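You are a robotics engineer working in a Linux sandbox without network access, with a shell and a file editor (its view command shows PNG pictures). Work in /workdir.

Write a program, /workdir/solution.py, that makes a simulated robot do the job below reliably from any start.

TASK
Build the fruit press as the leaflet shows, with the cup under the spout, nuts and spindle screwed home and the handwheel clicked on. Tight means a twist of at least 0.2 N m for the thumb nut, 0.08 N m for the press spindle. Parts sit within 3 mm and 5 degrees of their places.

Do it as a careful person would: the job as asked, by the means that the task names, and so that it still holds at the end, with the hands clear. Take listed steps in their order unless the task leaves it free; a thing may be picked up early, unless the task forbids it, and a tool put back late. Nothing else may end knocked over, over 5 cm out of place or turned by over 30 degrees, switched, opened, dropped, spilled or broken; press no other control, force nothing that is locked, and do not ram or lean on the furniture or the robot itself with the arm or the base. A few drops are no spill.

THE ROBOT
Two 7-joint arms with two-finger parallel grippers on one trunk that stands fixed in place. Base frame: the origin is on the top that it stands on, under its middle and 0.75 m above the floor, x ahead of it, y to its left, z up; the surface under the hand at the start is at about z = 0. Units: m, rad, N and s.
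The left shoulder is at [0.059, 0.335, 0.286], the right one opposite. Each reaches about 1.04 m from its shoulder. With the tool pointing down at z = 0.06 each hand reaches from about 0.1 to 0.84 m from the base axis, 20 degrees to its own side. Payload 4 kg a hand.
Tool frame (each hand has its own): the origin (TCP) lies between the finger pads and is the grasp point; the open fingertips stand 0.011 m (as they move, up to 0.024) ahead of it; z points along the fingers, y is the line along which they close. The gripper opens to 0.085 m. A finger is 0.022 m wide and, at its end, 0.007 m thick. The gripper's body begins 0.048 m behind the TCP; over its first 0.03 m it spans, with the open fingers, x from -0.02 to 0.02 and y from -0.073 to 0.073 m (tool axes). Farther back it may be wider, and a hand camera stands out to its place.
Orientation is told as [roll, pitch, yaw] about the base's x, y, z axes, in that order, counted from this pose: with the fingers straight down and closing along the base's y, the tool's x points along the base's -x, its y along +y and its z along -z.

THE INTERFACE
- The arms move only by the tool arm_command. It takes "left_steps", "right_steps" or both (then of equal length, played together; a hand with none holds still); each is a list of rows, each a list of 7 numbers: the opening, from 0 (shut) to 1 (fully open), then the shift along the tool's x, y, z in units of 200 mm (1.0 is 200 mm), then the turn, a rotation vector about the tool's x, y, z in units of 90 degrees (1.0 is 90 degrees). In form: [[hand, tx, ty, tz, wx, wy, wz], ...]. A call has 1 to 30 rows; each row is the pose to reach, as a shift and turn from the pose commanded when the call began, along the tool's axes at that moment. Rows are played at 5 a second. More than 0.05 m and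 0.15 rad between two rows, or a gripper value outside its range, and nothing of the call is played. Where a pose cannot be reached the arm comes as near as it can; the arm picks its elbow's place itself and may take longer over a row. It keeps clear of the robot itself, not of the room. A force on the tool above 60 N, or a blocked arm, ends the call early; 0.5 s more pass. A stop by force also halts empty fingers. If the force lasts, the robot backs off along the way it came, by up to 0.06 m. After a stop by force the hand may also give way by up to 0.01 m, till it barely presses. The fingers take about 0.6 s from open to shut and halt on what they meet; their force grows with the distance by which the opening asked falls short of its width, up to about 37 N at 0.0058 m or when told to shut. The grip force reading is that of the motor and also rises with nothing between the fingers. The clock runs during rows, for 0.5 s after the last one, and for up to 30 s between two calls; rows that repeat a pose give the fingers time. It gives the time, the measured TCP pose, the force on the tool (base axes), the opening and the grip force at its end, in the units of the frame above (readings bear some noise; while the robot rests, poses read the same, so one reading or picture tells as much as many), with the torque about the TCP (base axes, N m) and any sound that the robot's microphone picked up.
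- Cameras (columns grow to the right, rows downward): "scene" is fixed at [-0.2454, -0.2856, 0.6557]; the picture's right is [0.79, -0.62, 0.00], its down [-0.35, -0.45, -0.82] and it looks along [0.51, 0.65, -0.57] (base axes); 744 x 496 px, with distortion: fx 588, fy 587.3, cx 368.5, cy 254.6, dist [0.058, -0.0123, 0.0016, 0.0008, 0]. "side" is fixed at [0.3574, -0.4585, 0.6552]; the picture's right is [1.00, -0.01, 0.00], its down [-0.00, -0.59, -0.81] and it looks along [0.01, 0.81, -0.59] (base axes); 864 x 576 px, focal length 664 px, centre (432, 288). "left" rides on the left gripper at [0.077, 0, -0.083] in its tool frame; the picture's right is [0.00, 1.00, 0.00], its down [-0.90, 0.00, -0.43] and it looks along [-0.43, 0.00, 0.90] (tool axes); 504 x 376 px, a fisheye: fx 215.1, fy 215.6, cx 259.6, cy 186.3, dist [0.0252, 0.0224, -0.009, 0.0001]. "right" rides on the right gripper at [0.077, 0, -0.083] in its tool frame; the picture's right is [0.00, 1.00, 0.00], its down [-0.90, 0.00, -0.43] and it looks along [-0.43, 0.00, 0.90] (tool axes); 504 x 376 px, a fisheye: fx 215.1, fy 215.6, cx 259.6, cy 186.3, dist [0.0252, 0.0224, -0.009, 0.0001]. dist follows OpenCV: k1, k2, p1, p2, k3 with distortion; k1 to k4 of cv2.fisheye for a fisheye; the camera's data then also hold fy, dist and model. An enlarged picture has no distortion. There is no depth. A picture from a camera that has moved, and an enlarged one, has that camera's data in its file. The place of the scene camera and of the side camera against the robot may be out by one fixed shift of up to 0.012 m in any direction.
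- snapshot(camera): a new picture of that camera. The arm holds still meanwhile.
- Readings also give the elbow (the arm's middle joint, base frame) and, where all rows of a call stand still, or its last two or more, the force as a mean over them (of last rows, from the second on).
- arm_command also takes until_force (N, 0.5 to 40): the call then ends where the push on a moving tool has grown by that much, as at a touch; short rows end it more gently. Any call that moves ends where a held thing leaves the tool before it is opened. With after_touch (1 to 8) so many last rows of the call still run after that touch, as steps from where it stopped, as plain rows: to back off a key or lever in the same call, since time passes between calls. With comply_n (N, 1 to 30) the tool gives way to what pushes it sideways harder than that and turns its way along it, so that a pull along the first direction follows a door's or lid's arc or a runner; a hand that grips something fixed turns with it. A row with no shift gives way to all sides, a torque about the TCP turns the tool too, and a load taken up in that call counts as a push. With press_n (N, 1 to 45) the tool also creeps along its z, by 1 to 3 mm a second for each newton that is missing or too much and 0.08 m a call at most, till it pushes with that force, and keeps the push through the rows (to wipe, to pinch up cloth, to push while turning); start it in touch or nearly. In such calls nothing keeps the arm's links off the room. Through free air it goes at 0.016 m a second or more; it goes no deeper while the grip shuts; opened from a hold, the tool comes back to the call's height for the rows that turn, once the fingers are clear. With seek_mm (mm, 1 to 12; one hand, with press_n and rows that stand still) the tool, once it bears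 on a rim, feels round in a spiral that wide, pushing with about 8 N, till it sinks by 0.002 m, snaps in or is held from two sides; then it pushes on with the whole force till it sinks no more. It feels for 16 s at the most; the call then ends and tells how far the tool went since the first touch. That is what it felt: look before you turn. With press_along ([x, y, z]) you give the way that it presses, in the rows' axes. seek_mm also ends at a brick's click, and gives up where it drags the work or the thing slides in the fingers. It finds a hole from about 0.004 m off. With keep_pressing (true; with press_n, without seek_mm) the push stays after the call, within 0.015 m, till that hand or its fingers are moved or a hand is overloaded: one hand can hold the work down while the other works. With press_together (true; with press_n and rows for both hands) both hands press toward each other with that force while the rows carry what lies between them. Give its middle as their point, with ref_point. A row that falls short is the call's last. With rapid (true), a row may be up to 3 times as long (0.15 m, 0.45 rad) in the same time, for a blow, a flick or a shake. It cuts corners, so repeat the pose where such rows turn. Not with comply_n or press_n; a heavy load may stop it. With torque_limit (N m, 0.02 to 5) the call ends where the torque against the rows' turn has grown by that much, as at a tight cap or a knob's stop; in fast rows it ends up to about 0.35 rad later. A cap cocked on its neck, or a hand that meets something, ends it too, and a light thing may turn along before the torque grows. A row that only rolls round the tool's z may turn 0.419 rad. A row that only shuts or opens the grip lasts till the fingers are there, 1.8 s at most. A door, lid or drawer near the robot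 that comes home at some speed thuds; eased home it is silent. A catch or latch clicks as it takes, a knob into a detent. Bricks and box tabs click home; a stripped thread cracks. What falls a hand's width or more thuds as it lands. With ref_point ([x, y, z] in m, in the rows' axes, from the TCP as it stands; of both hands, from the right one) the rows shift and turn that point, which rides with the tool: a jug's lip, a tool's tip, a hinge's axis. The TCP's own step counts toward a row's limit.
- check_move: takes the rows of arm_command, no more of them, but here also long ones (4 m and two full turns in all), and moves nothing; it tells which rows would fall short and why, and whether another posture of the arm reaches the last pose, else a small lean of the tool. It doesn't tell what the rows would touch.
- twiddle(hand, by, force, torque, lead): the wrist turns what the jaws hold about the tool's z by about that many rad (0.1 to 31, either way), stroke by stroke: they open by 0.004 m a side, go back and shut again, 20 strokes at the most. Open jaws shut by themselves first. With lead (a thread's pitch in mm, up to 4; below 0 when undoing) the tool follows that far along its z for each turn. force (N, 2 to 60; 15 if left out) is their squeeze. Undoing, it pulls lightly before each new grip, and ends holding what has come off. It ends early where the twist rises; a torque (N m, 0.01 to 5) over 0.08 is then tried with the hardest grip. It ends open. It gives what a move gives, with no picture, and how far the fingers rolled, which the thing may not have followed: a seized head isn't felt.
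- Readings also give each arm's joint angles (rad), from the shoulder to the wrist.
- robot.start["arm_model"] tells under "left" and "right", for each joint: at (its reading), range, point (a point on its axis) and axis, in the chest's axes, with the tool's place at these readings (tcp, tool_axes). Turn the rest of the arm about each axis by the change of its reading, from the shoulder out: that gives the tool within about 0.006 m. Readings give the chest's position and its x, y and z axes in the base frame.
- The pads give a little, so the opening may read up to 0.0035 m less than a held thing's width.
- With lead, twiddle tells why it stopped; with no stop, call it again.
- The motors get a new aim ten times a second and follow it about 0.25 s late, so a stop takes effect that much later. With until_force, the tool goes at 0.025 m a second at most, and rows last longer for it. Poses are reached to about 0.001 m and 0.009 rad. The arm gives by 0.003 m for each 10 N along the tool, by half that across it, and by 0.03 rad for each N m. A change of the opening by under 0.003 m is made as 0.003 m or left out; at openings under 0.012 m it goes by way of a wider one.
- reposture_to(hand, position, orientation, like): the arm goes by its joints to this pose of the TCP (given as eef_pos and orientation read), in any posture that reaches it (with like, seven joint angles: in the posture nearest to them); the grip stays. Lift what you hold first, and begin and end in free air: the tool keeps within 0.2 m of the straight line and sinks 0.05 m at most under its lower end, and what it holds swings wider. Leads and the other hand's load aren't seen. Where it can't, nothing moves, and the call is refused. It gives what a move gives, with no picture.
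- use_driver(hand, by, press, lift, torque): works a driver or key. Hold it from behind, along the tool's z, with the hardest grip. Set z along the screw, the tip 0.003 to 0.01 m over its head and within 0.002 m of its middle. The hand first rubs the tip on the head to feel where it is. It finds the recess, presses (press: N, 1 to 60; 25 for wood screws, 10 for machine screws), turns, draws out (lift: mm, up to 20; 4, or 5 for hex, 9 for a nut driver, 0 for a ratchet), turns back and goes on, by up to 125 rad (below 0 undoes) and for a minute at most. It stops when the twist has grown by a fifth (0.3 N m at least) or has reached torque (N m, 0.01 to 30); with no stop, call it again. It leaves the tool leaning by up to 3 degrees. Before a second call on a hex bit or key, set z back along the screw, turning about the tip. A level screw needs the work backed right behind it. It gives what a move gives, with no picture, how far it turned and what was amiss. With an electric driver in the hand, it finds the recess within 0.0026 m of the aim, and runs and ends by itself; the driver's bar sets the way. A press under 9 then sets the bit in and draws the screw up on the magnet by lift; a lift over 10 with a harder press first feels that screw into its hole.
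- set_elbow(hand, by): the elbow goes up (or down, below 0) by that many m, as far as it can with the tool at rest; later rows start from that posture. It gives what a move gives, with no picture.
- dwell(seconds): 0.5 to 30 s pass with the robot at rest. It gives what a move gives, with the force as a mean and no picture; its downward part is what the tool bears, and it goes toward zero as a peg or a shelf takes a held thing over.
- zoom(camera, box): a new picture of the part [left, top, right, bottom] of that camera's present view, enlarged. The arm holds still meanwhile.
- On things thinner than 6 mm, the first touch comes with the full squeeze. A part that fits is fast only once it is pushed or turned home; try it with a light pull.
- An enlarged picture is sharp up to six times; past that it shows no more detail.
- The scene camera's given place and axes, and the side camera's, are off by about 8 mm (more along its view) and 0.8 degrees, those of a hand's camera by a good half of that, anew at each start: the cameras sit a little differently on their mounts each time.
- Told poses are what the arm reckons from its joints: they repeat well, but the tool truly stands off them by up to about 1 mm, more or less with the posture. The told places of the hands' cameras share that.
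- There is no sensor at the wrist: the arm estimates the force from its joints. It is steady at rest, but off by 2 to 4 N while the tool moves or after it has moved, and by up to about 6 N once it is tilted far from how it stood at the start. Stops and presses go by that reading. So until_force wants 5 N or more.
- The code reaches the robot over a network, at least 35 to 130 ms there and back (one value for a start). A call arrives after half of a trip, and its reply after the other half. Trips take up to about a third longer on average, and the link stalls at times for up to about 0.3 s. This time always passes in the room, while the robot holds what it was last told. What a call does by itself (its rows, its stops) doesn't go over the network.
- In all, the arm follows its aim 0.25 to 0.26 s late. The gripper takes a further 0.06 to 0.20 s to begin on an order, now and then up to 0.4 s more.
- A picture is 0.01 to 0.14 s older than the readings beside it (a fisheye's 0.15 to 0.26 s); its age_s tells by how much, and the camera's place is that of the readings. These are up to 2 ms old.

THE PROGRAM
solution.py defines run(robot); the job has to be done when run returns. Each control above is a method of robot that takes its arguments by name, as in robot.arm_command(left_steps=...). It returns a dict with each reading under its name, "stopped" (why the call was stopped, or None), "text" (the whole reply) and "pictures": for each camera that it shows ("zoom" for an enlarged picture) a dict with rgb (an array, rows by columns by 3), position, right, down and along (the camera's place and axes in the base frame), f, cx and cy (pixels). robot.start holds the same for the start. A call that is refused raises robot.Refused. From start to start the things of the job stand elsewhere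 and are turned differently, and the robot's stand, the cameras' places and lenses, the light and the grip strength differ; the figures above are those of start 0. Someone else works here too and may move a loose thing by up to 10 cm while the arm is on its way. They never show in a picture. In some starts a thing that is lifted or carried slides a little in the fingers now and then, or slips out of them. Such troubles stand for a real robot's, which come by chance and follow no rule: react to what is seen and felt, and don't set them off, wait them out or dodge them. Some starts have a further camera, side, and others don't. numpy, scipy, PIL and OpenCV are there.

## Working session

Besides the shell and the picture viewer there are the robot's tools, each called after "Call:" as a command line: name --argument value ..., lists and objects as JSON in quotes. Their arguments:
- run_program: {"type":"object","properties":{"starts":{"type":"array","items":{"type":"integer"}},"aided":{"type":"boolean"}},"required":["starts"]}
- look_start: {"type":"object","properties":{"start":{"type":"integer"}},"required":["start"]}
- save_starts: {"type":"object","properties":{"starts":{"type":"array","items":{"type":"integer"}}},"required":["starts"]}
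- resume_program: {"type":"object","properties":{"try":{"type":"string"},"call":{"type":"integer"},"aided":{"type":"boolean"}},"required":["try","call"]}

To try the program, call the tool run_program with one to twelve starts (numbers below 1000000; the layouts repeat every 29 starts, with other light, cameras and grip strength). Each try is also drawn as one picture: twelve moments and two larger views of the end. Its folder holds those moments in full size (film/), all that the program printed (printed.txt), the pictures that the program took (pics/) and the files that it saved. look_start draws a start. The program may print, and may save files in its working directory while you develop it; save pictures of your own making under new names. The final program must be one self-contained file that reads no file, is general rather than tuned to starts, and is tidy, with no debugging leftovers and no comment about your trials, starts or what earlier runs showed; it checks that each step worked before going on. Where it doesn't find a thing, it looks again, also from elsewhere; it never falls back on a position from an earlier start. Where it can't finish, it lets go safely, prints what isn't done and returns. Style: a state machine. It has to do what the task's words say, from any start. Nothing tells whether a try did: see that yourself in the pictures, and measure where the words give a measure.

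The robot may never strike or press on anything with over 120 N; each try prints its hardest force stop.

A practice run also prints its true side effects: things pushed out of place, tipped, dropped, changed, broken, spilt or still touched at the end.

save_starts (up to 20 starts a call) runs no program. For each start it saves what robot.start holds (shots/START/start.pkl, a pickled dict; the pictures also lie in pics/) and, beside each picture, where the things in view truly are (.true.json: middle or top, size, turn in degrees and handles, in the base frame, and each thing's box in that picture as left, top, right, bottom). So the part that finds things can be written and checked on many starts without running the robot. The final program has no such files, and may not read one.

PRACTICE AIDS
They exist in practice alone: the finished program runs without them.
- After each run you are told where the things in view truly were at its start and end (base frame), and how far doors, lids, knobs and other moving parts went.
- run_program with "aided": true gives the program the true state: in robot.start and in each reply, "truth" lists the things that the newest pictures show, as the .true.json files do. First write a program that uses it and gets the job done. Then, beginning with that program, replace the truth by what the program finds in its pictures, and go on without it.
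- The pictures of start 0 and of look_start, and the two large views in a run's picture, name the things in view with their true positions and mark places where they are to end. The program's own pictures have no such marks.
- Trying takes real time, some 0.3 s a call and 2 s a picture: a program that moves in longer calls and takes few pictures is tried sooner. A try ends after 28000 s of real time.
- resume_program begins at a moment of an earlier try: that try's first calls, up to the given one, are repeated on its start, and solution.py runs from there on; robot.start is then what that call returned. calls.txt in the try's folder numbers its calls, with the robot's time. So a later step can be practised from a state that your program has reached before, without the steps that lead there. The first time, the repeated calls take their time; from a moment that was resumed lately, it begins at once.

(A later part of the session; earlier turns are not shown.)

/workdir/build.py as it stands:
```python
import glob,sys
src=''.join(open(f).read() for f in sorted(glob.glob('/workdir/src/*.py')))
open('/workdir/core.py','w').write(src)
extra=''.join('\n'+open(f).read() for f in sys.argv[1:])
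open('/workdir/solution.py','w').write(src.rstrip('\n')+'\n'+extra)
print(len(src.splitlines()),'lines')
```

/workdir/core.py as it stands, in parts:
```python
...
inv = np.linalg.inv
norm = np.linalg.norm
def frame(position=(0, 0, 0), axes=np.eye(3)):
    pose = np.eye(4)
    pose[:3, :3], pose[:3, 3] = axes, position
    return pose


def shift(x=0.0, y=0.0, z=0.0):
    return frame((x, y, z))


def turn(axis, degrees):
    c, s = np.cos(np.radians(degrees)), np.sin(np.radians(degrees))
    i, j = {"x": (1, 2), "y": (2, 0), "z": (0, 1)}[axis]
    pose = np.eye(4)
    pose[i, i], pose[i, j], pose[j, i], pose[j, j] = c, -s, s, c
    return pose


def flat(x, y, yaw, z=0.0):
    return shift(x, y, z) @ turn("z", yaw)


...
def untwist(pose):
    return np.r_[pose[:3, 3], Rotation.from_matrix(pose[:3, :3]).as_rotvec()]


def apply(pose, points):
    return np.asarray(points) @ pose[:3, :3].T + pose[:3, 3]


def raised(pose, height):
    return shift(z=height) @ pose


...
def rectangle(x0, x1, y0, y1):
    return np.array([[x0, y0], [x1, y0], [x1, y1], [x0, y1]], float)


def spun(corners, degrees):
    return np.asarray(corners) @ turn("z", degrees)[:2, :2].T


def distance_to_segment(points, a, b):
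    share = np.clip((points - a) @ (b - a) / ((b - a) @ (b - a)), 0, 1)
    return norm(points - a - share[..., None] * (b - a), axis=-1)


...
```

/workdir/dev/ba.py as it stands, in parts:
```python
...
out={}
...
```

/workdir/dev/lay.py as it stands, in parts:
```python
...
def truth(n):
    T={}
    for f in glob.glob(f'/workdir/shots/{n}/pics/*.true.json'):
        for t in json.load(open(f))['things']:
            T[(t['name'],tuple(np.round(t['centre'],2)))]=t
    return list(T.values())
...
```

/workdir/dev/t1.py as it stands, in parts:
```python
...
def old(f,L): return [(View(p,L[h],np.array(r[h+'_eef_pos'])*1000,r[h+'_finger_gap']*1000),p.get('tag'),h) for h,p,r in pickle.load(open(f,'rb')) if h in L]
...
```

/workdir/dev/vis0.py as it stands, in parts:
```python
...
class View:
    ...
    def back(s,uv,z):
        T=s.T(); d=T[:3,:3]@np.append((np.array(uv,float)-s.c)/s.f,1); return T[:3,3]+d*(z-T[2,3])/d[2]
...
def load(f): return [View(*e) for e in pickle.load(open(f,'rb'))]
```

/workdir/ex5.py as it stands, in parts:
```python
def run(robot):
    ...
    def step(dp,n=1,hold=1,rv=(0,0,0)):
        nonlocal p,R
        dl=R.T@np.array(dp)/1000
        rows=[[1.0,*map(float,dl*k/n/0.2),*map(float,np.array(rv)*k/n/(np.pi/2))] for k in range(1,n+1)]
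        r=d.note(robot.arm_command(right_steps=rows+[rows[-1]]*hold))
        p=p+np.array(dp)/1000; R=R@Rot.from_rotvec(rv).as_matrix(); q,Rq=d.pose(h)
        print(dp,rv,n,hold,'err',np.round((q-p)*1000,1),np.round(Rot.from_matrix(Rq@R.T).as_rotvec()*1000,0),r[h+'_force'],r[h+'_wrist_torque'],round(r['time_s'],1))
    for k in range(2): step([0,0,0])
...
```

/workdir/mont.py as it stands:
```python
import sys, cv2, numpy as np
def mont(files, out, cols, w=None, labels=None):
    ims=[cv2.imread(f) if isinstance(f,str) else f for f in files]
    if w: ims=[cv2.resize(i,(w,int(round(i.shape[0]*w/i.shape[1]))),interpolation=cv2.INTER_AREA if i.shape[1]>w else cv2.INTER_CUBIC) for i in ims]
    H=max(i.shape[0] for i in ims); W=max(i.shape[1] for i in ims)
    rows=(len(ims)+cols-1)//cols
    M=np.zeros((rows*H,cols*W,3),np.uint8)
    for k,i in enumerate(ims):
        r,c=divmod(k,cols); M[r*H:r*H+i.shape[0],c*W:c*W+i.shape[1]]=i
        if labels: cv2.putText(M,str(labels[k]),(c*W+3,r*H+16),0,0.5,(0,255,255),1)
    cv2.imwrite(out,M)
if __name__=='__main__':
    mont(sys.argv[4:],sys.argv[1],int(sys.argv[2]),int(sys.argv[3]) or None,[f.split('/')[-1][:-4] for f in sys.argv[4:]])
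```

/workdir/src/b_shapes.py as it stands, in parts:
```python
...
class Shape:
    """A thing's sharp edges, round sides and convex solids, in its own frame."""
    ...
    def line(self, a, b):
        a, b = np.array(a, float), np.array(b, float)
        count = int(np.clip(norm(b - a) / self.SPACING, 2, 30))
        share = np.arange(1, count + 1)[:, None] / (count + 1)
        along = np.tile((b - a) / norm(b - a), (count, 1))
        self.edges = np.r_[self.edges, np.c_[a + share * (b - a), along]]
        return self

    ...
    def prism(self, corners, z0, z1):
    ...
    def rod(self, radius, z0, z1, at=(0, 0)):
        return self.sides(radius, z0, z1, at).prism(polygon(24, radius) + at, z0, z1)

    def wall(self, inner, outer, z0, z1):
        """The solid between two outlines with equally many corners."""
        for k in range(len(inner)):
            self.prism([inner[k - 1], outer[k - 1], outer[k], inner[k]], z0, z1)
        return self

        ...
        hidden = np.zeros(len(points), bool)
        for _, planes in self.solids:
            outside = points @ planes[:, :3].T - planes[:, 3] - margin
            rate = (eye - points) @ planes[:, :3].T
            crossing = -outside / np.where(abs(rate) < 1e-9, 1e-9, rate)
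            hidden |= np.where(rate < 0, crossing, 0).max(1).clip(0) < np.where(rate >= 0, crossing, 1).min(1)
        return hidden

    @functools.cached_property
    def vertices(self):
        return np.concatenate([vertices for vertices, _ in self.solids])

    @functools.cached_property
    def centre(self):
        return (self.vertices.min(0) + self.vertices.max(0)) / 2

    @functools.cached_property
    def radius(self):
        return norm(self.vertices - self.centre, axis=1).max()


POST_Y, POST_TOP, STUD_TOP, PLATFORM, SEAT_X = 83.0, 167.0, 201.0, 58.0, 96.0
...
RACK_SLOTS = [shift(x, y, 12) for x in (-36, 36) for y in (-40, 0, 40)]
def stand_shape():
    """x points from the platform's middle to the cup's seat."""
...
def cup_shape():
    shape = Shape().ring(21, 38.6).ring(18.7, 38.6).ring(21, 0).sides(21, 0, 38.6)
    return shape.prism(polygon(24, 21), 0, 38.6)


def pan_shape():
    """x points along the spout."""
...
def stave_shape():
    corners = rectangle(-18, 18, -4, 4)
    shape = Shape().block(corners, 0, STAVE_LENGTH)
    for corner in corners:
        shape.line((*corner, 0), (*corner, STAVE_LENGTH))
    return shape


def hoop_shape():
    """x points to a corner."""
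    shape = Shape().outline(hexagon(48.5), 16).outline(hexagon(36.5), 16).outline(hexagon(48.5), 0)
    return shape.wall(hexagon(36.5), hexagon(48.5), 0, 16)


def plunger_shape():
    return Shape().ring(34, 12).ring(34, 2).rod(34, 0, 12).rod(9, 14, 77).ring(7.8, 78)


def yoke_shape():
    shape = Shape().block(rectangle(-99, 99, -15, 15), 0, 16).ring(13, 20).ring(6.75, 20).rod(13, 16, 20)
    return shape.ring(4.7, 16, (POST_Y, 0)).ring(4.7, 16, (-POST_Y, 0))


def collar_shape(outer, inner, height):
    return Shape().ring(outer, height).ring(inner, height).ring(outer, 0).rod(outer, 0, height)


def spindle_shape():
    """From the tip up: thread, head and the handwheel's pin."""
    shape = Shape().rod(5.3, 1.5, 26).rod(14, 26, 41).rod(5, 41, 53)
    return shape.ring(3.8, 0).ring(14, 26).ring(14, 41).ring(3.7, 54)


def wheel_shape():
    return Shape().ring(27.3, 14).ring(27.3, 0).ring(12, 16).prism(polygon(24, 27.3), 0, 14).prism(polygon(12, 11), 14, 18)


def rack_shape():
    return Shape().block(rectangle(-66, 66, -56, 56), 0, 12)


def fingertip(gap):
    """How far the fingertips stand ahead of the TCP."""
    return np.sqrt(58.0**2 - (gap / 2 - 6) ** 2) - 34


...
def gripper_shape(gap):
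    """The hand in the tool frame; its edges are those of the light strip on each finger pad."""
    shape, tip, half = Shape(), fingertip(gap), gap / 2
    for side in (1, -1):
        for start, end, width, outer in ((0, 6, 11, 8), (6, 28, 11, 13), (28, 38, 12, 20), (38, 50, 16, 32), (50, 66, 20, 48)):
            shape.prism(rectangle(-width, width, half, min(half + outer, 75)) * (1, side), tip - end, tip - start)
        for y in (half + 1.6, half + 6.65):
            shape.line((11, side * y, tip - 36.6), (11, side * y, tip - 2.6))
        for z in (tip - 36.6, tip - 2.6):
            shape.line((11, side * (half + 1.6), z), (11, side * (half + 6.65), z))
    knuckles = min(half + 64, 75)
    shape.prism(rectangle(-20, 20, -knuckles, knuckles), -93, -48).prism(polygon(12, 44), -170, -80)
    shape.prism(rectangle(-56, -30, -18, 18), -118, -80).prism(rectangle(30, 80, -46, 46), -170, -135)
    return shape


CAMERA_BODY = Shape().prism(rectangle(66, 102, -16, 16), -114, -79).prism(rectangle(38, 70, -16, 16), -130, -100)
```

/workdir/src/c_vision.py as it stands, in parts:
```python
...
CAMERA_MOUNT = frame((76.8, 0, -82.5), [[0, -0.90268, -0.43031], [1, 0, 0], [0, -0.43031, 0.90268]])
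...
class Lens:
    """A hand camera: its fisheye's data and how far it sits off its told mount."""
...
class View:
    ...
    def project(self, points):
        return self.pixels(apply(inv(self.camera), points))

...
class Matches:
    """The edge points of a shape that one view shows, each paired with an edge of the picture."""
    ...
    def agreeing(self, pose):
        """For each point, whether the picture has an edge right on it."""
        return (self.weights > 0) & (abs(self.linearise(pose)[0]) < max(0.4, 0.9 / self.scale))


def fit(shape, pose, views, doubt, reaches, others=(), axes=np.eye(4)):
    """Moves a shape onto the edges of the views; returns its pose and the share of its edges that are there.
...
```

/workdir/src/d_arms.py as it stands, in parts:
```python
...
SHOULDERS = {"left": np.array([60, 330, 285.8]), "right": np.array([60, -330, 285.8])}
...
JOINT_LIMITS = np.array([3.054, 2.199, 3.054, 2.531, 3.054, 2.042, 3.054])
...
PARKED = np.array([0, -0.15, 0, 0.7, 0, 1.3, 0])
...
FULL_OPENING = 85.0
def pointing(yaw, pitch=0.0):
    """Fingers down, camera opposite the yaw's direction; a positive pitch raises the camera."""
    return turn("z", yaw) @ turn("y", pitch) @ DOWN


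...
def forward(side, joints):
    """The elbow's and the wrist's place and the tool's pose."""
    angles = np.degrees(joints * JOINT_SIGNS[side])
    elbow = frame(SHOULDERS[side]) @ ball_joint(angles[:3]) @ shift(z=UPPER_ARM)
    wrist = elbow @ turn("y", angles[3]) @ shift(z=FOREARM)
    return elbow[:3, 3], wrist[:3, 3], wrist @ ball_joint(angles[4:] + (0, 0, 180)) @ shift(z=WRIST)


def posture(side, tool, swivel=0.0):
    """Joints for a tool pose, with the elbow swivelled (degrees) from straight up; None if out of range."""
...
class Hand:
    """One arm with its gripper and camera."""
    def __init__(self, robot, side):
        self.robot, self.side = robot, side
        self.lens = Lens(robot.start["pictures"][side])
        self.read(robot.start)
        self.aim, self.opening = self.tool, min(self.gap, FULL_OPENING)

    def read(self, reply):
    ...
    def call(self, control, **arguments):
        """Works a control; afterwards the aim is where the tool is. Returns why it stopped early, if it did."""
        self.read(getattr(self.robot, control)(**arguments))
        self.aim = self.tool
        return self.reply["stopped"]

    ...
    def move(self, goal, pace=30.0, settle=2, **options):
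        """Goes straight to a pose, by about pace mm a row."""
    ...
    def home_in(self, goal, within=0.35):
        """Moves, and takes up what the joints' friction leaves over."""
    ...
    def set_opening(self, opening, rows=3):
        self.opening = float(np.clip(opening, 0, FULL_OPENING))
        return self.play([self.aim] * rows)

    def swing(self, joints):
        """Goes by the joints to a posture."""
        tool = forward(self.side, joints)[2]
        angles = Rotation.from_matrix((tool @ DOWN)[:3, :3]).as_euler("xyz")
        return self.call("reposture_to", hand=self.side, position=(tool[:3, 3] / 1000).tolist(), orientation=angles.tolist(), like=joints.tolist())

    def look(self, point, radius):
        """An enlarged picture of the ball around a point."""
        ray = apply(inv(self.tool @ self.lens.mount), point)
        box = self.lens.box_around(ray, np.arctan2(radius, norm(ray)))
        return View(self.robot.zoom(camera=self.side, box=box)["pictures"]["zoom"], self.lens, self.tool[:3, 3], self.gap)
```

View /workdir/tmp/m.png

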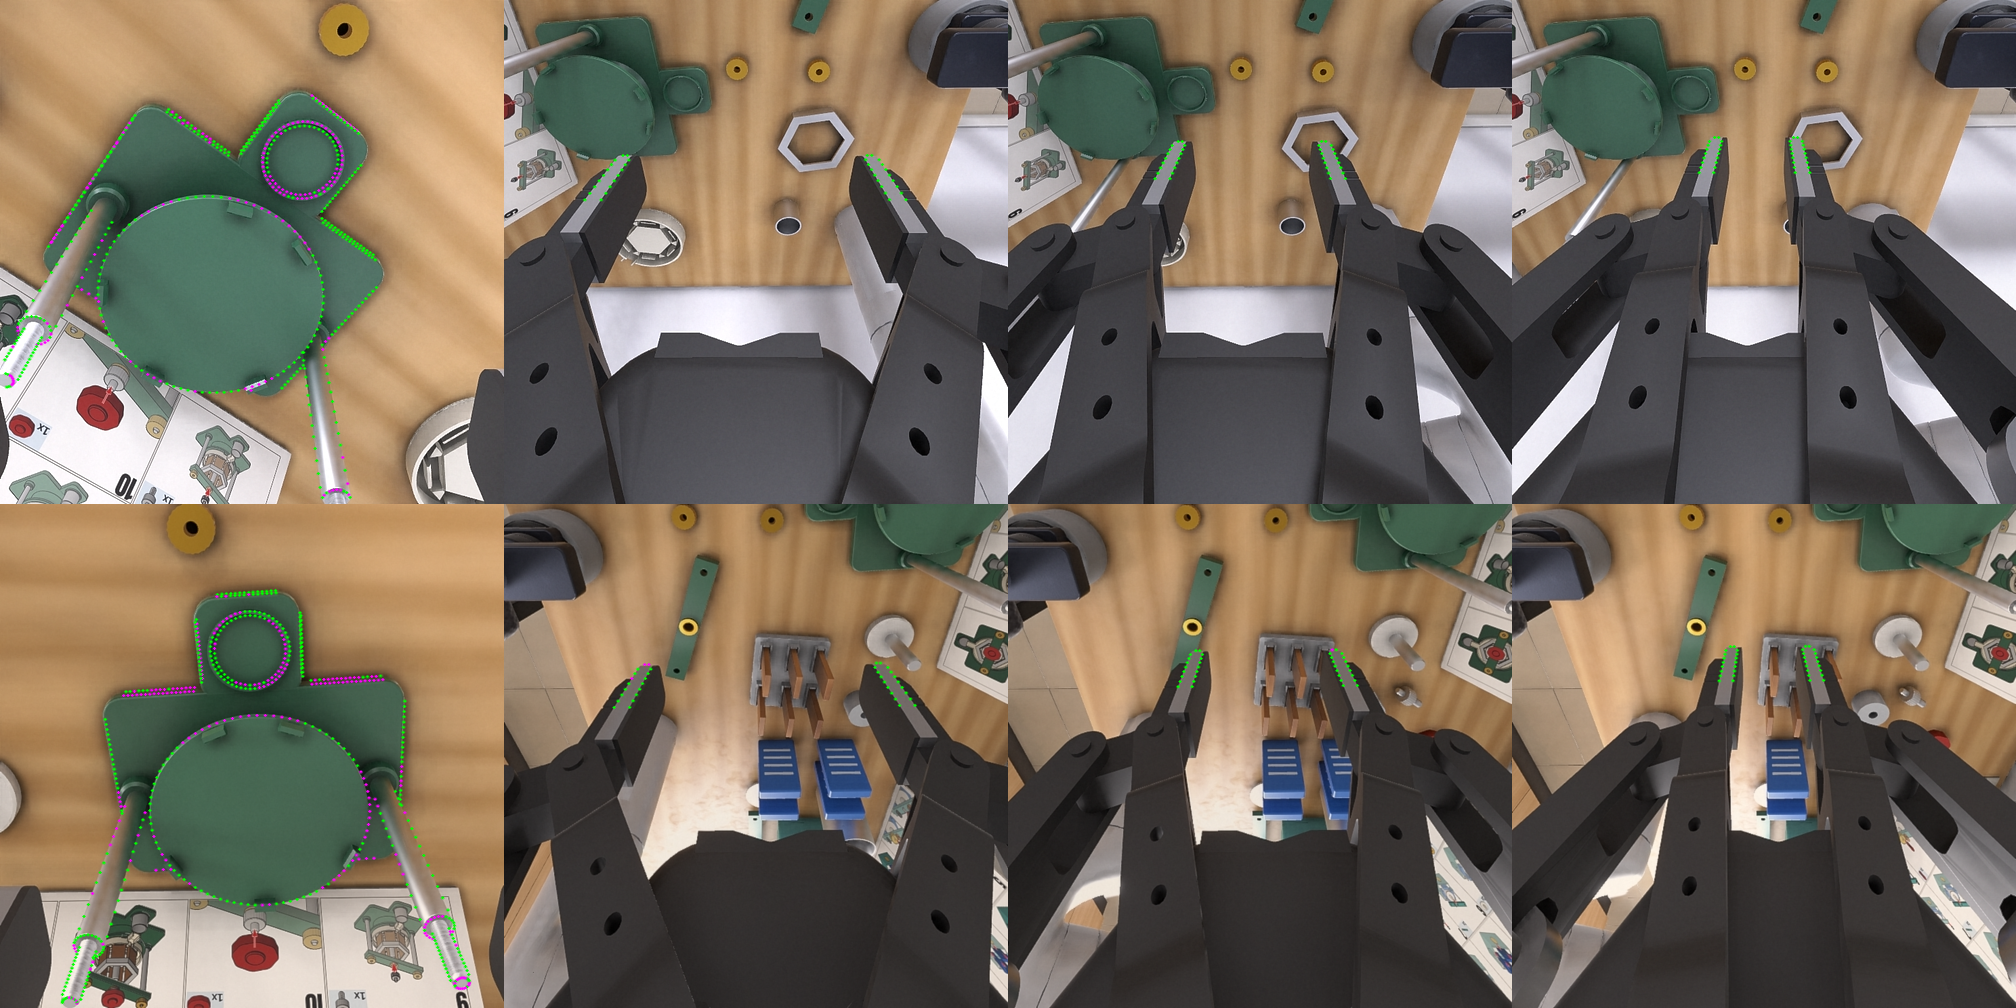

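```bash
cd /workdir/src && python3 - <<'EOF'
import re
s=open('b_shapes.py').read()
s=s.replace("(28, 38, 12, 20), (38, 50, 16, 32)","(28, 38, 11, 20), (38, 44, 13, 26), (44, 52, 18, 34)").replace("(50, 66, 20, 48)","(52, 66, 20, 48)")
s=s.replace('''    @functools.cached_property
    def centre(self):''','''    @functools.cached_property
    def skin(self):
        """Points all over the solids' surfaces."""
        found = [self.vertices]
        for vertices, planes in self.solids:
            ticks = [np.linspace(low, high, int((high - low) / 7) + 2) for low, high in zip(vertices.min(0), vertices.max(0))]
            grid = np.stack(np.meshgrid(*ticks), -1).reshape(-1, 3)
            depth = (planes[:, 3] - grid @ planes[:, :3].T).min(1)
            found.append(grid[(depth > -0.01) & (depth < 3)])
        return np.concatenate(found)

    @functools.cached_property
    def centre(self):''')
s=s.replace('''def fingertip(gap):''','''def leaflet_shape():
    """A leaning sheet; x points from the middle of its lower edge to its back."""
    shape, rise = Shape(), np.array([0.5, 0, 0.866])
    corners = [np.array([0, y, 2.0]) + length * rise for y, length in ((-210, 0), (210, 0), (210, 300), (-210, 300))]
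    for a, b in zip(corners, np.roll(corners, 1, 0)):
        shape.line(a, b)
    for length in range(0, 300, 15):
        shape.prism(rectangle((length + 1) * rise[0], 165, -210, 210), length * rise[2], (length + 15) * rise[2])
    return shape


def fingertip(gap):''')
open('b_shapes.py','w').write(s)
s=open('d_arms.py').read()
s=s.replace('''        return self.call("reposture_to", hand=self.side, position=(tool[:3, 3] / 1000).tolist(), orientation=angles.tolist(), like=joints.tolist())
''','''        stopped = self.call("reposture_to", hand=self.side, position=(tool[:3, 3] / 1000).tolist(), orientation=angles.tolist(), like=joints.tolist())
        if not stopped:
            self.aim = tool
        return stopped
''')
open('d_arms.py','w').write(s)
EOF
cat > e_space.py <<'EOF'
# ----------------------------------------------------------------------------------- free space

MAP_ORIGIN, MAP_CELL, MAP_SIZE = np.array([-160.0, -900.0]), 2.5, (400, 780)
MAST = np.array([0, 0, 90.0]), np.array([-330, 0, 900.0])


def cells_of(points):
    """Row and column of the map's cell under each point."""
    cells = np.rint((points[..., :2] - MAP_ORIGIN) / MAP_CELL).astype(int)
    return cells[..., 0].clip(0, MAP_SIZE[0] - 1), cells[..., 1].clip(0, MAP_SIZE[1] - 1)


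def height_map(things):
    """The height of the highest solid over each cell."""
    heights = np.zeros(MAP_SIZE, np.float32)
    solids = [apply(pose, vertices) for shape, pose in things for vertices, _ in shape.solids]
    for vertices in sorted(solids, key=lambda solid: solid[:, 2].max()):
        hull = cv2.convexHull(np.column_stack(cells_of(vertices)[::-1]).astype(np.int32))
        cv2.fillConvexPoly(heights, hull, float(vertices[:, 2].max()))
    return heights


def hand_skin(gap):
    return np.r_[gripper_shape(float(round(gap))).skin, CAMERA_BODY.skin]


def links(side, joints):
    """The arm's column, upper arm, forearm and wrist, each as two ends and a radius."""
    elbow, wrist, tool = forward(side, joints)
    shoulder = SHOULDERS[side]
    return [(shoulder * (1, 1, 0), shoulder, 52), (shoulder, elbow, 60), (elbow, wrist, 56), (wrist, apply(tool, (0, 0, -150)), 48)]


class Space:
    """The room that one arm has: among the things on the table, the walls, the mast and the other arm."""

    LAYER, CEILING, AMPLE = 4.0, 360.0, 60.0

    def __init__(self, heights, walls, postures):
        self.walls, self.postures = walls, postures
        layers, taken, beside = [], None, None
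        for z in np.arange(0, self.CEILING, self.LAYER):
            if taken is None or (taken != (heights > z + 1)).any():
                taken = heights > z + 1
                beside = cv2.distanceTransform(np.uint8(~taken), cv2.DIST_L2, 5) * MAP_CELL
                beside = np.uint8(np.clip(beside - MAP_CELL / 2, 0, self.AMPLE))
            layers.append(np.minimum(beside, layers[-1] + np.uint8(self.LAYER)) if layers else beside)
        self.field = np.array(layers)

    def distances(self, points):
        """From each point to the nearest thing or wall."""
        layer = (points[..., 2] / self.LAYER).astype(int).clip(0, len(self.field) - 1)
        found = self.field[(layer, *cells_of(points))].astype(float)
        return np.minimum(found, (self.walls[:, 2] - points[..., :2] @ self.walls[:, :2].T).min(-1))

    def around(self, points):
        """The room around a body; below zero by how much of it is inside something."""
        distances = self.distances(points)
        return distances.min() - 0.2 * (distances <= 0).sum()

    def for_posture(self, side, joints, skin):
        """The room around an arm whose hand has this skin."""
        own, other = links(side, joints), [link for name in SHOULDERS if name != side for link in links(name, self.postures[name])]
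        points = apply(forward(side, joints)[2], skin)
        rooms = [self.around(points), 3 * points[:, 2].min() + 12]
        spine = np.concatenate([np.linspace(a, b, 7) for a, b, _ in own[1:]])
        radii = np.repeat([radius for _, _, radius in own[1:]], 7)
        rooms.append((self.walls[:, 2] - spine[1:, :2] @ self.walls[:, :2].T - radii[1:, None]).min())
        rooms.append((self.distances(spine[7:]) - radii[7:]).min() + 25)
        for a, b, radius in [*other, (*MAST, 25)]:
            rooms.append((distance_to_segment(spine, a, b) - radii).min() - radius)
        for a, b, radius in [*other, (*MAST, 25), *own[:2]]:
            rooms.append(distance_to_segment(points[::9], a, b).min() - radius)
        return min(rooms)

    def reach(self, side, tool, skin):
        """The posture with most room and ease for a tool pose, and that room; None if there is none."""
        options = []
        for swivel in (0, 20, -20, 40, -40):
            joints = posture(side, tool, swivel)
            if joints is not None:
                options.append((joints, self.for_posture(side, joints, skin)))
                if not swivel and options[0][1] > 8 and strain(joints) < 1:
                    break
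        return max(options, key=lambda option: min(option[1], 15) - strain(option[0]), default=None)

    def passable(self, side, start, end, skin, margin):
        """Whether the way between two postures has the margin, or near its ends at least the room that they have."""
        count = int(norm((end - start) * (700, 600, 400, 500, 300, 330, 130)) / 14) + 2
        ends = [self.for_posture(side, joints, skin) - 1 for joints in (start, end)]
        for k in np.random.default_rng(0).permutation(count - 1) + 1:
            needed = min(margin, ends[0] + 1.5 * (k - 1), ends[1] + 1.5 * (count - k - 1))
            if self.for_posture(side, start + (end - start) * k / count, skin) < needed:
                return False
        return True

    def routes(self, side, start, end, skin):
        """Lists of postures that lead from start to end in free air, the short and roomy ones first."""
        def stations(joints):
            tool = forward(side, joints)[2]
            lifts = [self.reach(side, raised(tool, height), skin) for height in (70, 150, 240)]
            drawn_up = [np.r_[joints[0], lean, 0, bend, 0, wrist, joints[6]] for lean, bend, wrist in ((0.15, 1.25, 1.74), (0.3, 0.7, 1.6))]
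            return [[]] + [[lift[0]] for lift in lifts if lift] + [[high] for high in drawn_up]

        def duration(route):
            return abs(np.diff([start, *route], axis=0)).max(1).sum() + 0.3 * len(route)

        @functools.lru_cache(maxsize=None)
        def clear(a, b, margin):
            return self.passable(side, np.array(a), np.array(b), skin, margin)

        found = sorted(([*up, *down, end] for up in stations(start) for down in stations(end)), key=duration)
        for margin in (28, 12):
            for route in found:
                if all(clear(tuple(a), tuple(b), margin) for a, b in zip([start, *route], route)):
                    yield route


def strain(joints):
    """A cost for joints near their limits and for an elbow that is swung out."""
    slack = np.array([0.45, 0.2, 0.3, 0.2, 0.3, 0.2, 0.6])
    return 6 * (np.clip(1 - (JOINT_LIMITS - abs(joints)) / slack, 0, None) ** 2).sum() + 3 * abs(joints[2]) + 4 * max(0.5 - joints[3], 0) + 6 * max(0.35 - abs(joints[5]), 0)


EOF
cd /workdir; python3 build.py; python3 dev/t1.py | grep -v '^  '; cat dev/ba.py | tail -30
```

```text
735 lines
left 8 [ 2.98  0.86  7.07 -2.27 -1.03  1.32] [ 438.81   74.18   -0.06    0.02    0.1  -176.64] 1.249434471130371
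left 8 [85, 51, 25, 25, 9, 9, 0, 0] [ 3.27  0.73  7.34 -2.3  -1.83  1.03] [ 438.91   74.17   -0.3     0.04    0.13 -176.63]
right 8 [-1.96 -1.06  0.5   1.42 -1.65 12.87] [ 436.3    72.41   -0.25    0.02   -0.08 -177.31] 1.2293848991394043
right 8 [85, 51, 25, 25, 8, 8, 0, 0] [-2.98 -2.06  2.09  0.1   1.22  6.32] [ 436.37   72.69   -1.29    0.03   -0.13 -176.94]
        Tp=Tp0@twist([0,0,z[6],z[7],z[8],0]); g=(np.arange(N)-N/2)/ppm; G=np.stack([*np.meshgrid(g,g),np.zeros((N,N))],-1)
        O=[];Mk=[]
        for v,o in zip(V,own):
            uv=v.proj(apply(Tp,G),v.T(z[:6]+o)).astype(np.float32); O.append(cv2.remap(cv2.cvtColor(v.rgb,cv2.COLOR_RGB2GRAY),uv,None,cv2.INTER_CUBIC)); Mk.append(cv2.erode(((uv>2)&(uv<501)).all(-1).astype(np.uint8),np.ones((31,31))))
        med=np.nanmedian(np.where(np.array(Mk)>0,np.array([o/np.percentile(o[m>0],90) for o,m in zip(O,Mk)]),np.nan),0); ref=np.nan_to_num(med*200).clip(0,255).astype(np.uint8)
        if it==0: ref=O[0]
        W=apply(Tp,G); mask=((np.sum(Mk,0)>=5)&(W[...,2]>0.02)&(W[...,2]<0.25)&(abs(W[...,1]-0.06)<0.16)).astype(np.uint8)
        pts=cv2.goodFeaturesToTrack(ref,250,0.02,10,mask=cv2.erode(mask,np.ones((15,15))),blockSize=7)[:,0].astype(int); obs=[]
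        r=14 if it<1 else 5
        for k,(v,o) in enumerate(zip(V,own)):
            for j,(a,b) in enumerate(pts):
                if not Mk[k][b,a] or min(a,b)<30 or max(a,b)>N-31: continue
                s=cv2.matchTemplate(O[k][b-12-r:b+13+r,a-12-r:a+13+r],ref[b-12:b+13,a-12:a+13],cv2.TM_CCOEFF_NORMED); _,mx,_,(u,w)=cv2.minMaxLoc(s)
                if mx<0.85 or min(u,w)==0 or max(u,w)==2*r: continue
                du=0.5*(s[w,u-1]-s[w,u+1])/(s[w,u-1]-2*mx+s[w,u+1]); dw=0.5*(s[w-1,u]-s[w+1,u])/(s[w-1,u]-2*mx+s[w+1,u])
                obs.append((k,j,*v.proj(apply(Tp,np.array([(a+u+du-r-N/2)/ppm,(b+w+dw-r-N/2)/ppm,0])),v.T(z[:6]+o))))
        obs=np.array(obs); K=obs[:,0].astype(int); Jx=obs[:,1].astype(int)
        def res(y,useown):
            Tp=Tp0@twist([0,0,y[6],y[7],y[8],0]); ow=y[9:].reshape(-1,6) if useown else 0*own; Q=np.zeros((len(obs),2))
            for k,v in enumerate(V):
                T=inv(Tp)@v.T(y[:6]+ow[k]); m=K==k; d=np.c_[(obs[m,2:]-v.c)/v.f,np.ones(m.sum())]@T[:3,:3].T; Q[m]=T[:2,3]-d[:,:2]*T[2,3]/d[:,2:]
            mean=np.c_[np.bincount(Jx,Q[:,0]),np.bincount(Jx,Q[:,1])]/np.maximum(np.bincount(Jx),1)[:,None]
            return np.r_[(Q-mean[Jx]).ravel()/0.0002,(ow/[4e-4,4e-4,4e-4,5e-4,5e-4,5e-4]).ravel()*2]
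        s0=least_squares(res,z,args=(False,),loss='soft_l1',x_scale=1e-3)
        s=least_squares(res,np.r_[s0.x,own.ravel()],args=(True,),loss='soft_l1',x_scale=1e-3,max_nfev=15)
        z=s.x[:9]; own=s.x[9:].reshape(-1,6)
        print(hand,it,len(obs),'rigid',s0.x[:6]*1000,'%.3f mm'%(np.median(abs(s0.fun))*.2),'| own',z[:6]*1000,'%.3f mm'%(np.median(abs(s.fun))*.2))
    for v,o in zip(V,own): print('   ',v.told[:3,:3]@o[:3]*1000,v.told[:3,:3]@o[3:]*1000)
    out[hand]=z[:6]; cv2.imwrite(f'../tmp/ref_{hand}.png',ref); print(Tp)
pickle.dump(out,open('fix5.pkl','wb'))
```

```bash
cd /workdir/src && cat > f_parts.py <<'EOF'
# ---------------------------------------------------------------------------------------- parts


@dataclass(eq=False)
class Grip:
    """A way to hold a part: the tool's pose in the part's frame and the openings shut and apart."""

    tool: np.ndarray
    width: float
    opening: float
    pitch: float
    cost: float


def grips_at(point, yaw, lowest, width, play, pitches=(0, 12, -12, 24, -24, 36, 48), cost=0.0):
    """Grips with the pads on a point and the fingers reaching down to the lowest height, with and without a lean."""
    found = []
    for pitch in pitches:
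        sine, cosine = abs(np.sin(np.radians(pitch))), np.cos(np.radians(pitch))
        inset = (point[2] - lowest - 10 * sine) / cosine
        tool = shift(*point) @ pointing(yaw, pitch) @ shift(z=inset - fingertip(width))
        found.append(Grip(tool, width, min(width + 2 * play, FULL_OPENING), pitch, cost + abs(pitch) / 6))
    return found


def pan_grips():
    return [grip for azimuth in (180, 120, -120, 60, -60) for yaw in (90, -90)
            for grip in grips_at((*spun((60.2, 0), azimuth), 18), azimuth + yaw, 11, 3.5, 3.5, (0, 15, -15, 30))]


def hoop_grips():
    return [grip for yaw in (120, -60) for grip in grips_at((*spun((42.5, 0), 30), 14), yaw, 11, 12, 6)]


def stave_grips():
    by_faces = grips_at((0, 0, 62), 0, 52, 8, 7, (0, 12, -12, 24, -24, 36))
    return by_faces + grips_at((0, 0, 62), 90, 52, 36, 6, (0, 12, -12, 24, -24, 36), cost=3)


def spindle_grips():
    """Along the axis for screwing, and aslant for taking it from where it lies."""
    found = grips_at((0, 0, 35), 0, 28, 28, 8, (0,))
    for pitch in (30, -30, 40, -40, 50, -50, 60, -60):
        found.append(Grip(shift(z=33.5) @ pointing(0, pitch) @ shift(z=5 - fingertip(28)), 28, 44, pitch, 2))
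    return found


@dataclass(eq=False)
class Kind:
    """A sort of thing: its shape, how often it repeats itself round its z axis, and its grips."""

    name: str
    shape: Shape
    symmetry: int
    grips: list = field(default_factory=list)

    @property
    def turns(self):
        return [turn("z", 360 * k / self.symmetry) for k in range(self.symmetry)]


ROUND = 24
STAND = Kind("stand", stand_shape(), 1)
LEAFLET = Kind("leaflet", leaflet_shape(), 1)
RACK = Kind("rack", rack_shape(), 2)
HOLDER = Kind("holder", collar_shape(26, 7.4, 30), ROUND)
CUP = Kind("cup", cup_shape(), ROUND, grips_at((0, 0, 27), 0, 14, 42, 9))
PAN = Kind("pan", pan_shape(), 1, pan_grips())
STAVE = Kind("stave", stave_shape(), 2, stave_grips())
HOOP = Kind("hoop", hoop_shape(), 6, hoop_grips())
PLUNGER = Kind("plunger", plunger_shape(), ROUND, grips_at((0, 0, 70), 0, 61, 18, 8))
YOKE = Kind("yoke", yoke_shape(), 2, grips_at((0, 0, 10), 0, 3, 30, 8))
NUT = Kind("nut", collar_shape(13.8, 4.2, 16), ROUND, grips_at((0, 0, 10), 0, 3, 27.6, 8))
SPINDLE = Kind("spindle", spindle_shape(), ROUND, spindle_grips())
WHEEL = Kind("handwheel", wheel_shape(), ROUND, grips_at((0, 0, 9), 0, 3, 54, 9))


@dataclass(eq=False)
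class Thing:
    kind: Kind
    pose: np.ndarray

    @property
    def body(self):
        return self.kind.shape, self.pose

    @property
    def middle(self):
        return apply(self.pose, self.kind.shape.centre)


EOF
cd /workdir && cat > x0.py <<'EOF'
import pickle,time,os,sys
np.set_printoptions(precision=2,suppress=True,linewidth=200)
def draw(v,items,others=(),reach=1):
    im=np.ascontiguousarray(v.rgb[...,::-1]).copy()
    for shape,pose in items:
        oth=[o for o in [*others,*items,v.gripper] if o[1] is not pose]
        m=Matches(v,shape,pose,reach,oth); ok=m.agreeing(pose)
        for u,k in zip(v.project(apply(pose,m.points)),ok): cv2.circle(im,tuple(int(a) for a in np.round(u*16)),14,(0,255,0) if k else (255,0,255),-1,cv2.LINE_AA,4)
    return im
def show(T): return np.r_[T[:3,3],np.degrees(Rotation.from_matrix(T[:3,:3]).as_euler('xyz'))]
def diff(A,B):
    d=untwist(inv(A)@B); return np.r_[d[:3],np.degrees(d[3:])]
FLAT=(8,8,1,.1,.1,5); FREE=(3,3,3,3,3,3)
class X:
    def __init__(s,robot,state=None):
        s.robot=robot; s.n=0; s.log=[]
        if state:
            st=pickle.load(open(state,'rb')); robot.start.setdefault('pictures',{})
            for h in st['lens']: robot.start['pictures'][h]=st['lens'][h][0]
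        s.H={h:Hand(robot,h) for h in SHOULDERS}
        K={k.name:k for k in (STAND,LEAFLET,RACK,HOLDER,CUP,PAN,STAVE,HOOP,PLUNGER,YOKE,NUT,SPINDLE,WHEEL)}
        if state:
            for h in s.H: s.H[h].lens.error=st['lens'][h][1]
            s.T={n:Thing(K[k],p) for n,(k,p) in st['T'].items()}
        else:
            s.T=dict(stand=Thing(STAND,flat(437,73.5,183)),leaflet=Thing(LEAFLET,flat(532,50,0)),rack=Thing(RACK,flat(299,-197.5,-95)),cup=Thing(CUP,flat(194,294,0)),pan=Thing(PAN,flat(456.5,356,50)),
              hoop=Thing(HOOP,flat(158,150,-51)),plunger=Thing(PLUNGER,flat(447,-131,0)),yoke=Thing(YOKE,flat(154,-106,-109)),nut0=Thing(NUT,flat(269,36,0)),nut1=Thing(NUT,flat(166,41,0)),
              spindle=Thing(SPINDLE,flat(493,-244,145,14)@turn('y',90)@shift(z=-28)),wheel=Thing(WHEEL,flat(560,-362,0)),holder=Thing(HOLDER,flat(*HOLD,0)))
            for k in range(6): s.T[f'stave{k}']=Thing(STAVE,s.T['rack'].pose@RACK_SLOTS[k])
        s.walls=np.array([[0,1,500.],[1,0,720]])
    def save(s,name):
        pickle.dump(dict(lens={h:(H.lens.data,H.lens.error) for h,H in s.H.items()},T={n:(t.kind.name,t.pose) for n,t in s.T.items()}),open('/workdir/tmp/'+name+'.pkl' if False else name+'.pkl','wb'))
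        pickle.dump(s.log,open('views.pkl','wb')); print('SAVED',name,'t',s.H['left'].reply['time_s'],s.H['right'].reply['time_s'])
    def space(s,without=()):
        return Space(height_map([t.body for t in s.T.values() if t not in without]+[(Shape().rod(55,0,110),shift()),(Shape().prism(rectangle(200,450,-500,-330),0,110),shift())]),s.walls,{h:H.joints for h,H in s.H.items()})
    def travel(s,H,q,load=None,sp=None):
        t=time.time(); sp=sp or s.space([load[0]] if load else [])
        skin=hand_skin(H.gap)
        if load: skin=np.r_[skin,apply(load[1],load[0].kind.shape.skin)]
        for route in sp.routes(H.side,H.joints,q,skin):
            t=time.time()-t
            for j in route:
                a=H.joints; n=int(max(abs(j-a)[:6].max()/0.9,abs(j-a)[6]/2.5))+1
                for k in range(1,n+1):
                    st=H.swing(a+(j-a)*k/n)
                    if st: print('   SWING STOP',st); raise RuntimeError(st)
            print('  travel',H.side,len(route),'plan %.1fs'%t,'q',H.joints,'err',diff(H.aim,H.tool)); return
        raise RuntimeError('no route')
    def goto(s,H,tool,load=None):
        sp=s.space([load[0]] if load else []); r=sp.reach(H.side,tool,hand_skin(H.gap)); s.travel(H,r[0],load,sp); H.move(tool)
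    def park(s,h):
        if abs(s.H[h].joints-PARKED).max()>.05: s.travel(s.H[h],PARKED)
    def use(s,h):
        s.park('left' if h=='right' else 'right'); return s.H[h]
    def pic(s,v,items,tag,others=()):
        s.n+=1; cv2.imwrite(f'v{s.n:03d}_{tag}.png',draw(v,items,others)); s.log.append((tag,dict(v.__dict__,lens=v.lens.error.copy()),[p for _,p in items],{n:(t.kind.name,t.pose) for n,t in s.T.items()}))
    def near(s,t): return [o.body for o in s.T.values() if o is not t and o.kind is not LEAFLET and norm(o.middle-t.middle)<t.kind.shape.radius+o.kind.shape.radius+80]
    def measure(s,H,t,doubt=FLAT,reaches=(4,3,2,1.5,1,.7),v=None,tag='',axes=np.eye(4),rad=None):
        v=v or H.look(t.middle,rad or t.kind.shape.radius+10)
        P,sc=fit(t.kind.shape,t.pose,[v],doubt,reaches,s.near(t),axes); print('  measure',t.kind.name,tag,'d',diff(t.pose,P),'->',show(P),'sc %.2f'%sc); t.pose=P
        s.pic(v,[t.body],t.kind.name+tag,s.near(t)); return v
    def calibrate(s,h):
        H=s.use(h); S=s.T['stand']; vs=[]; fs=[]
        b=np.degrees(np.arctan2(*(S.pose[:3,3]-SHOULDERS[h])[1::-1]))
        for yaw,pitch,dist,g in((b+60,20,330,85),(b+140,0,300,50),(b+220,25,360,20),(b+300,5,290,85)):
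            R=pointing(yaw,pitch); cam=R@CAMERA_MOUNT; aim=apply(S.pose,(15,0,60)); tool=frame(aim-dist*(cam[:3,2]*.95-cam[:3,1]*-.25)-cam[:3,3],R[:3,:3])
            H.set_opening(g); s.goto(H,tool)
            vs.append(H.look(S.middle,150)); fs.append(H.look(apply(H.tool,(11,0,0)),g/2+22))
        S.pose=calibrate(H.lens,[],S.kind.shape,S.pose,vs,(10,8,6,4,3)); S.pose=calibrate(H.lens,fs,S.kind.shape,S.pose,vs,(3,2,1.5,1,1,.7))
        print('calib',h,H.lens.error*[1,1,1,1e3,1e3,1e3],show(S.pose))
        for v in vs: s.pic(v,[S.body],'cal')
        for v in fs: s.pic(v,[v.gripper],'fin')
    def plan(s,t,goals,hands=('left','right'),keep=lambda g:True):
        t0=time.time(); sp=s.space([t]); best=None
        for h in hands:
            sp.postures={k:PARKED for k in s.H}
            for g in t.kind.grips:
                if not keep(g): continue
                skin=hand_skin(g.opening); ends=[]
                for poses in([t.pose],goals):
                    o=[]
                    for P in poses:
                        for R in t.kind.turns:
                            tool=P@R@g.tool
                            if tool[2,2]>-.3 or abs(tool[2,1])>.1: continue
                            r=sp.reach(h,tool,skin); r2=r and sp.reach(h,raised(tool,90),skin)
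                            if r2: o.append((strain(r[0])+strain(r2[0])/2+max(12-min(r[1],r2[1]),0)*1.5,r[1],P,R))
                    ends.append(min(o,key=lambda e:e[0],default=None))
                if ends[0] and ends[1]:
                    c=g.cost+ends[0][0]+ends[1][0]
                    if not best or c<best[0]: best=(c,h,g,ends)
        c,h,g,e=best; print('plan',t.kind.name,h,'cost %.1f'%c,'pitch',g.pitch,'w',g.width,'room',e[0][1],e[1][1],'%.1fs'%(time.time()-t0))
        t.pose=t.pose@e[0][3]; return h,g,e[1][2]@e[1][3]
    def rep(s,H,tag): print('  ',tag,'stop',H.reply['stopped'],'F',H.force,'Tq',H.reply[H.side+'_wrist_torque'],'gap',round(H.gap,1),'aim-err',diff(H.aim,H.tool),'z',round(H.tool[2,3],1),{k:v for k,v in H.reply.items() if 'sound' in k},'|',H.reply['text'].split('time_s')[0][:400].replace('\n',' '))
    def pick(s,t,h,g,lift=40,axes=np.eye(4)):
        H=s.use(h); H.set_opening(g.opening); s.goto(H,raised(t.pose@g.tool,80))
        d=FLAT if t.kind.symmetry!=ROUND or t.kind is SPINDLE else (8,8,1,.1,.1,.01)
        ax=frame((0,0,0),t.pose[:3,:3].T)
        s.measure(H,t,d,(8,6,4,3,2,1.5,1,.7),tag='_far',axes=ax)
        H.move(raised(t.pose@g.tool,25)); s.measure(H,t,d,tag='_near',axes=ax); H.home_in(raised(t.pose@g.tool,25))
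        H.move(shift(z=-25)@H.aim,pace=5,until_force=12); s.rep(H,'down')
        H.set_opening(0); s.rep(H,'shut'); hold=inv(H.tool)@t.pose
        H.move(raised(H.aim,lift),pace=10); s.rep(H,'lift'); t.pose=H.tool@hold
        s.measure(H,t,FREE,(3,2,1.5,1,.7),tag='_held',axes=g.tool); hold=inv(H.tool)@t.pose; print('   in hand',diff(inv(g.tool),hold))
        return H,hold
    def hover(s,H,t,hold,goal,ref,h0,rad=None,rd=(3,3,1,.1,.1,1)):
        rel=inv(ref.pose)@goal
        s.goto(H,raised(goal,h0+35)@inv(hold),(t,hold)); t.pose=H.tool@hold; s.measure(H,ref,rd,tag='_ref',rad=rad)
        H.home_in(raised(ref.pose@rel,h0)@inv(hold)); t.pose=H.tool@hold
        s.measure(H,ref,rd,(2,1.5,1,.7),tag='_ref2',rad=rad); s.measure(H,t,FREE,(3,2,1.5,1,.7),tag='_hov',axes=inv(hold)); hold=inv(H.tool)@t.pose
        goal=ref.pose@rel; H.home_in(raised(goal,h0)@inv(hold)); print('   aligned',diff(raised(goal,h0),H.tool@hold))
        return hold,goal
    def lower(s,H,t,hold,goal,extra=3,f=8):
        H.move(raised(H.aim,goal[2,3]-(H.tool@hold)[2,3]-extra),pace=3,until_force=f); s.rep(H,'lower'); t.pose=H.tool@hold; print('   at',diff(goal,t.pose))
    def release(s,H,t,g,up=45,doubt=(2,2,2,2,2,2)):
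        H.set_opening(g.opening); s.rep(H,'open'); H.move(raised(H.aim,up),pace=10); s.rep(H,'up'); s.measure(H,t,doubt,(3,2,1.5,1,.7),tag='_end')
HOLD=(400,-230)
EOF
cat > dev/t2.py <<'EOF'
from t1 import *
L={h:Lens({}) for h in('left','right')}; L['left'].error=np.array([3.27,.73,7.34,-.0023,-.0018,.001]); L['right'].error=np.array([-2.98,-2.06,2.09,.0001,.0012,.0063])
V=old('/workdir/runs/007_start5/ex3.pkl',L)
def back(v,uv,z):
    T=v.camera; d=T[:3,:3]@np.append((np.array(uv,float)-v.middle)/v.focal,1); return T[:3,3]+d*(z-T[2,3])/d[2]
v=[v for v,t,h in V if t=='holder'][1]; print(back(v,(220,388),30))
v=[v for v,t,h in V if t=='pan'][0]; c=back(v,(246,294),23); s=back(v,(412,97),18); print(c,np.degrees(np.arctan2(*(s-c)[1::-1])))
from lay import truth
for t in truth(5): print(t['name'],t['centre'],t['yaw'])
EOF
python3 build.py; cd dev; python3 t2.py
```

```text
826 lines
[ 423.42 -264.33   30.  ]
[439.93 356.09  23.  ] 49.887225298951236
press stand [0.407, 0.072, 0.101] -87.0
juice cup [0.194, 0.294, 0.02] -131.0
juice pan [0.447, 0.364, 0.012] 140.0
oak stave [0.262, -0.158, 0.047] -95.0
oak stave [0.256, -0.23, 0.047] -95.0
oak stave [0.302, -0.162, 0.047] -95.0
oak stave [0.296, -0.233, 0.047] -95.0
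oak stave [0.342, -0.165, 0.047] -95.0
oak stave [0.336, -0.237, 0.047] -95.0
basket hoop [0.158, 0.15, 0.008] -81.0
press plunger [0.447, -0.131, 0.039] -91.0
press yoke [0.154, -0.106, 0.01] -109.0
thumb nut [0.164, 0.04, 0.008] -141.0
thumb nut [0.269, 0.036, 0.008] 114.0
press spindle [0.493, -0.244, 0.014] -35.0
handwheel [0.56, -0.362, 0.009] 116.0
```

```bash
cd /workdir && sed -i 's/HOLD=(400,-230)/HOLD=(423,-264)/; s/flat(456.5,356,50)/flat(440,356,50)/; s/flat(166,41,0)/flat(164,40,0)/' x0.py && cat > x1.py <<'EOF'
def run(robot):
    s=X(robot); T=s.T
    try:
        s.calibrate('left'); s.calibrate('right'); s.save('s0')
        S=T['stand']
        t=T['cup']; h,g,goal=s.plan(t,[S.pose@shift(SEAT_X,0,12)]); H,hold=s.pick(t,h,g)
        hold,goal=s.hover(H,t,hold,goal,S,12); s.lower(H,t,hold,goal); s.release(H,t,g); print(diff(goal,t.pose)); s.save('s1')
        t=T['pan']; h,g,goal=s.plan(t,[S.pose@shift(0,0,PLATFORM)]); H,hold=s.pick(t,h,g)
        hold,goal=s.hover(H,t,hold,goal,S,15); s.lower(H,t,hold,goal); s.release(H,t,g); print(diff(goal,t.pose)); s.save('s2')
    finally: s.save('end')
EOF
python3 build.py x0.py x1.py
```

```text
826 lines
```

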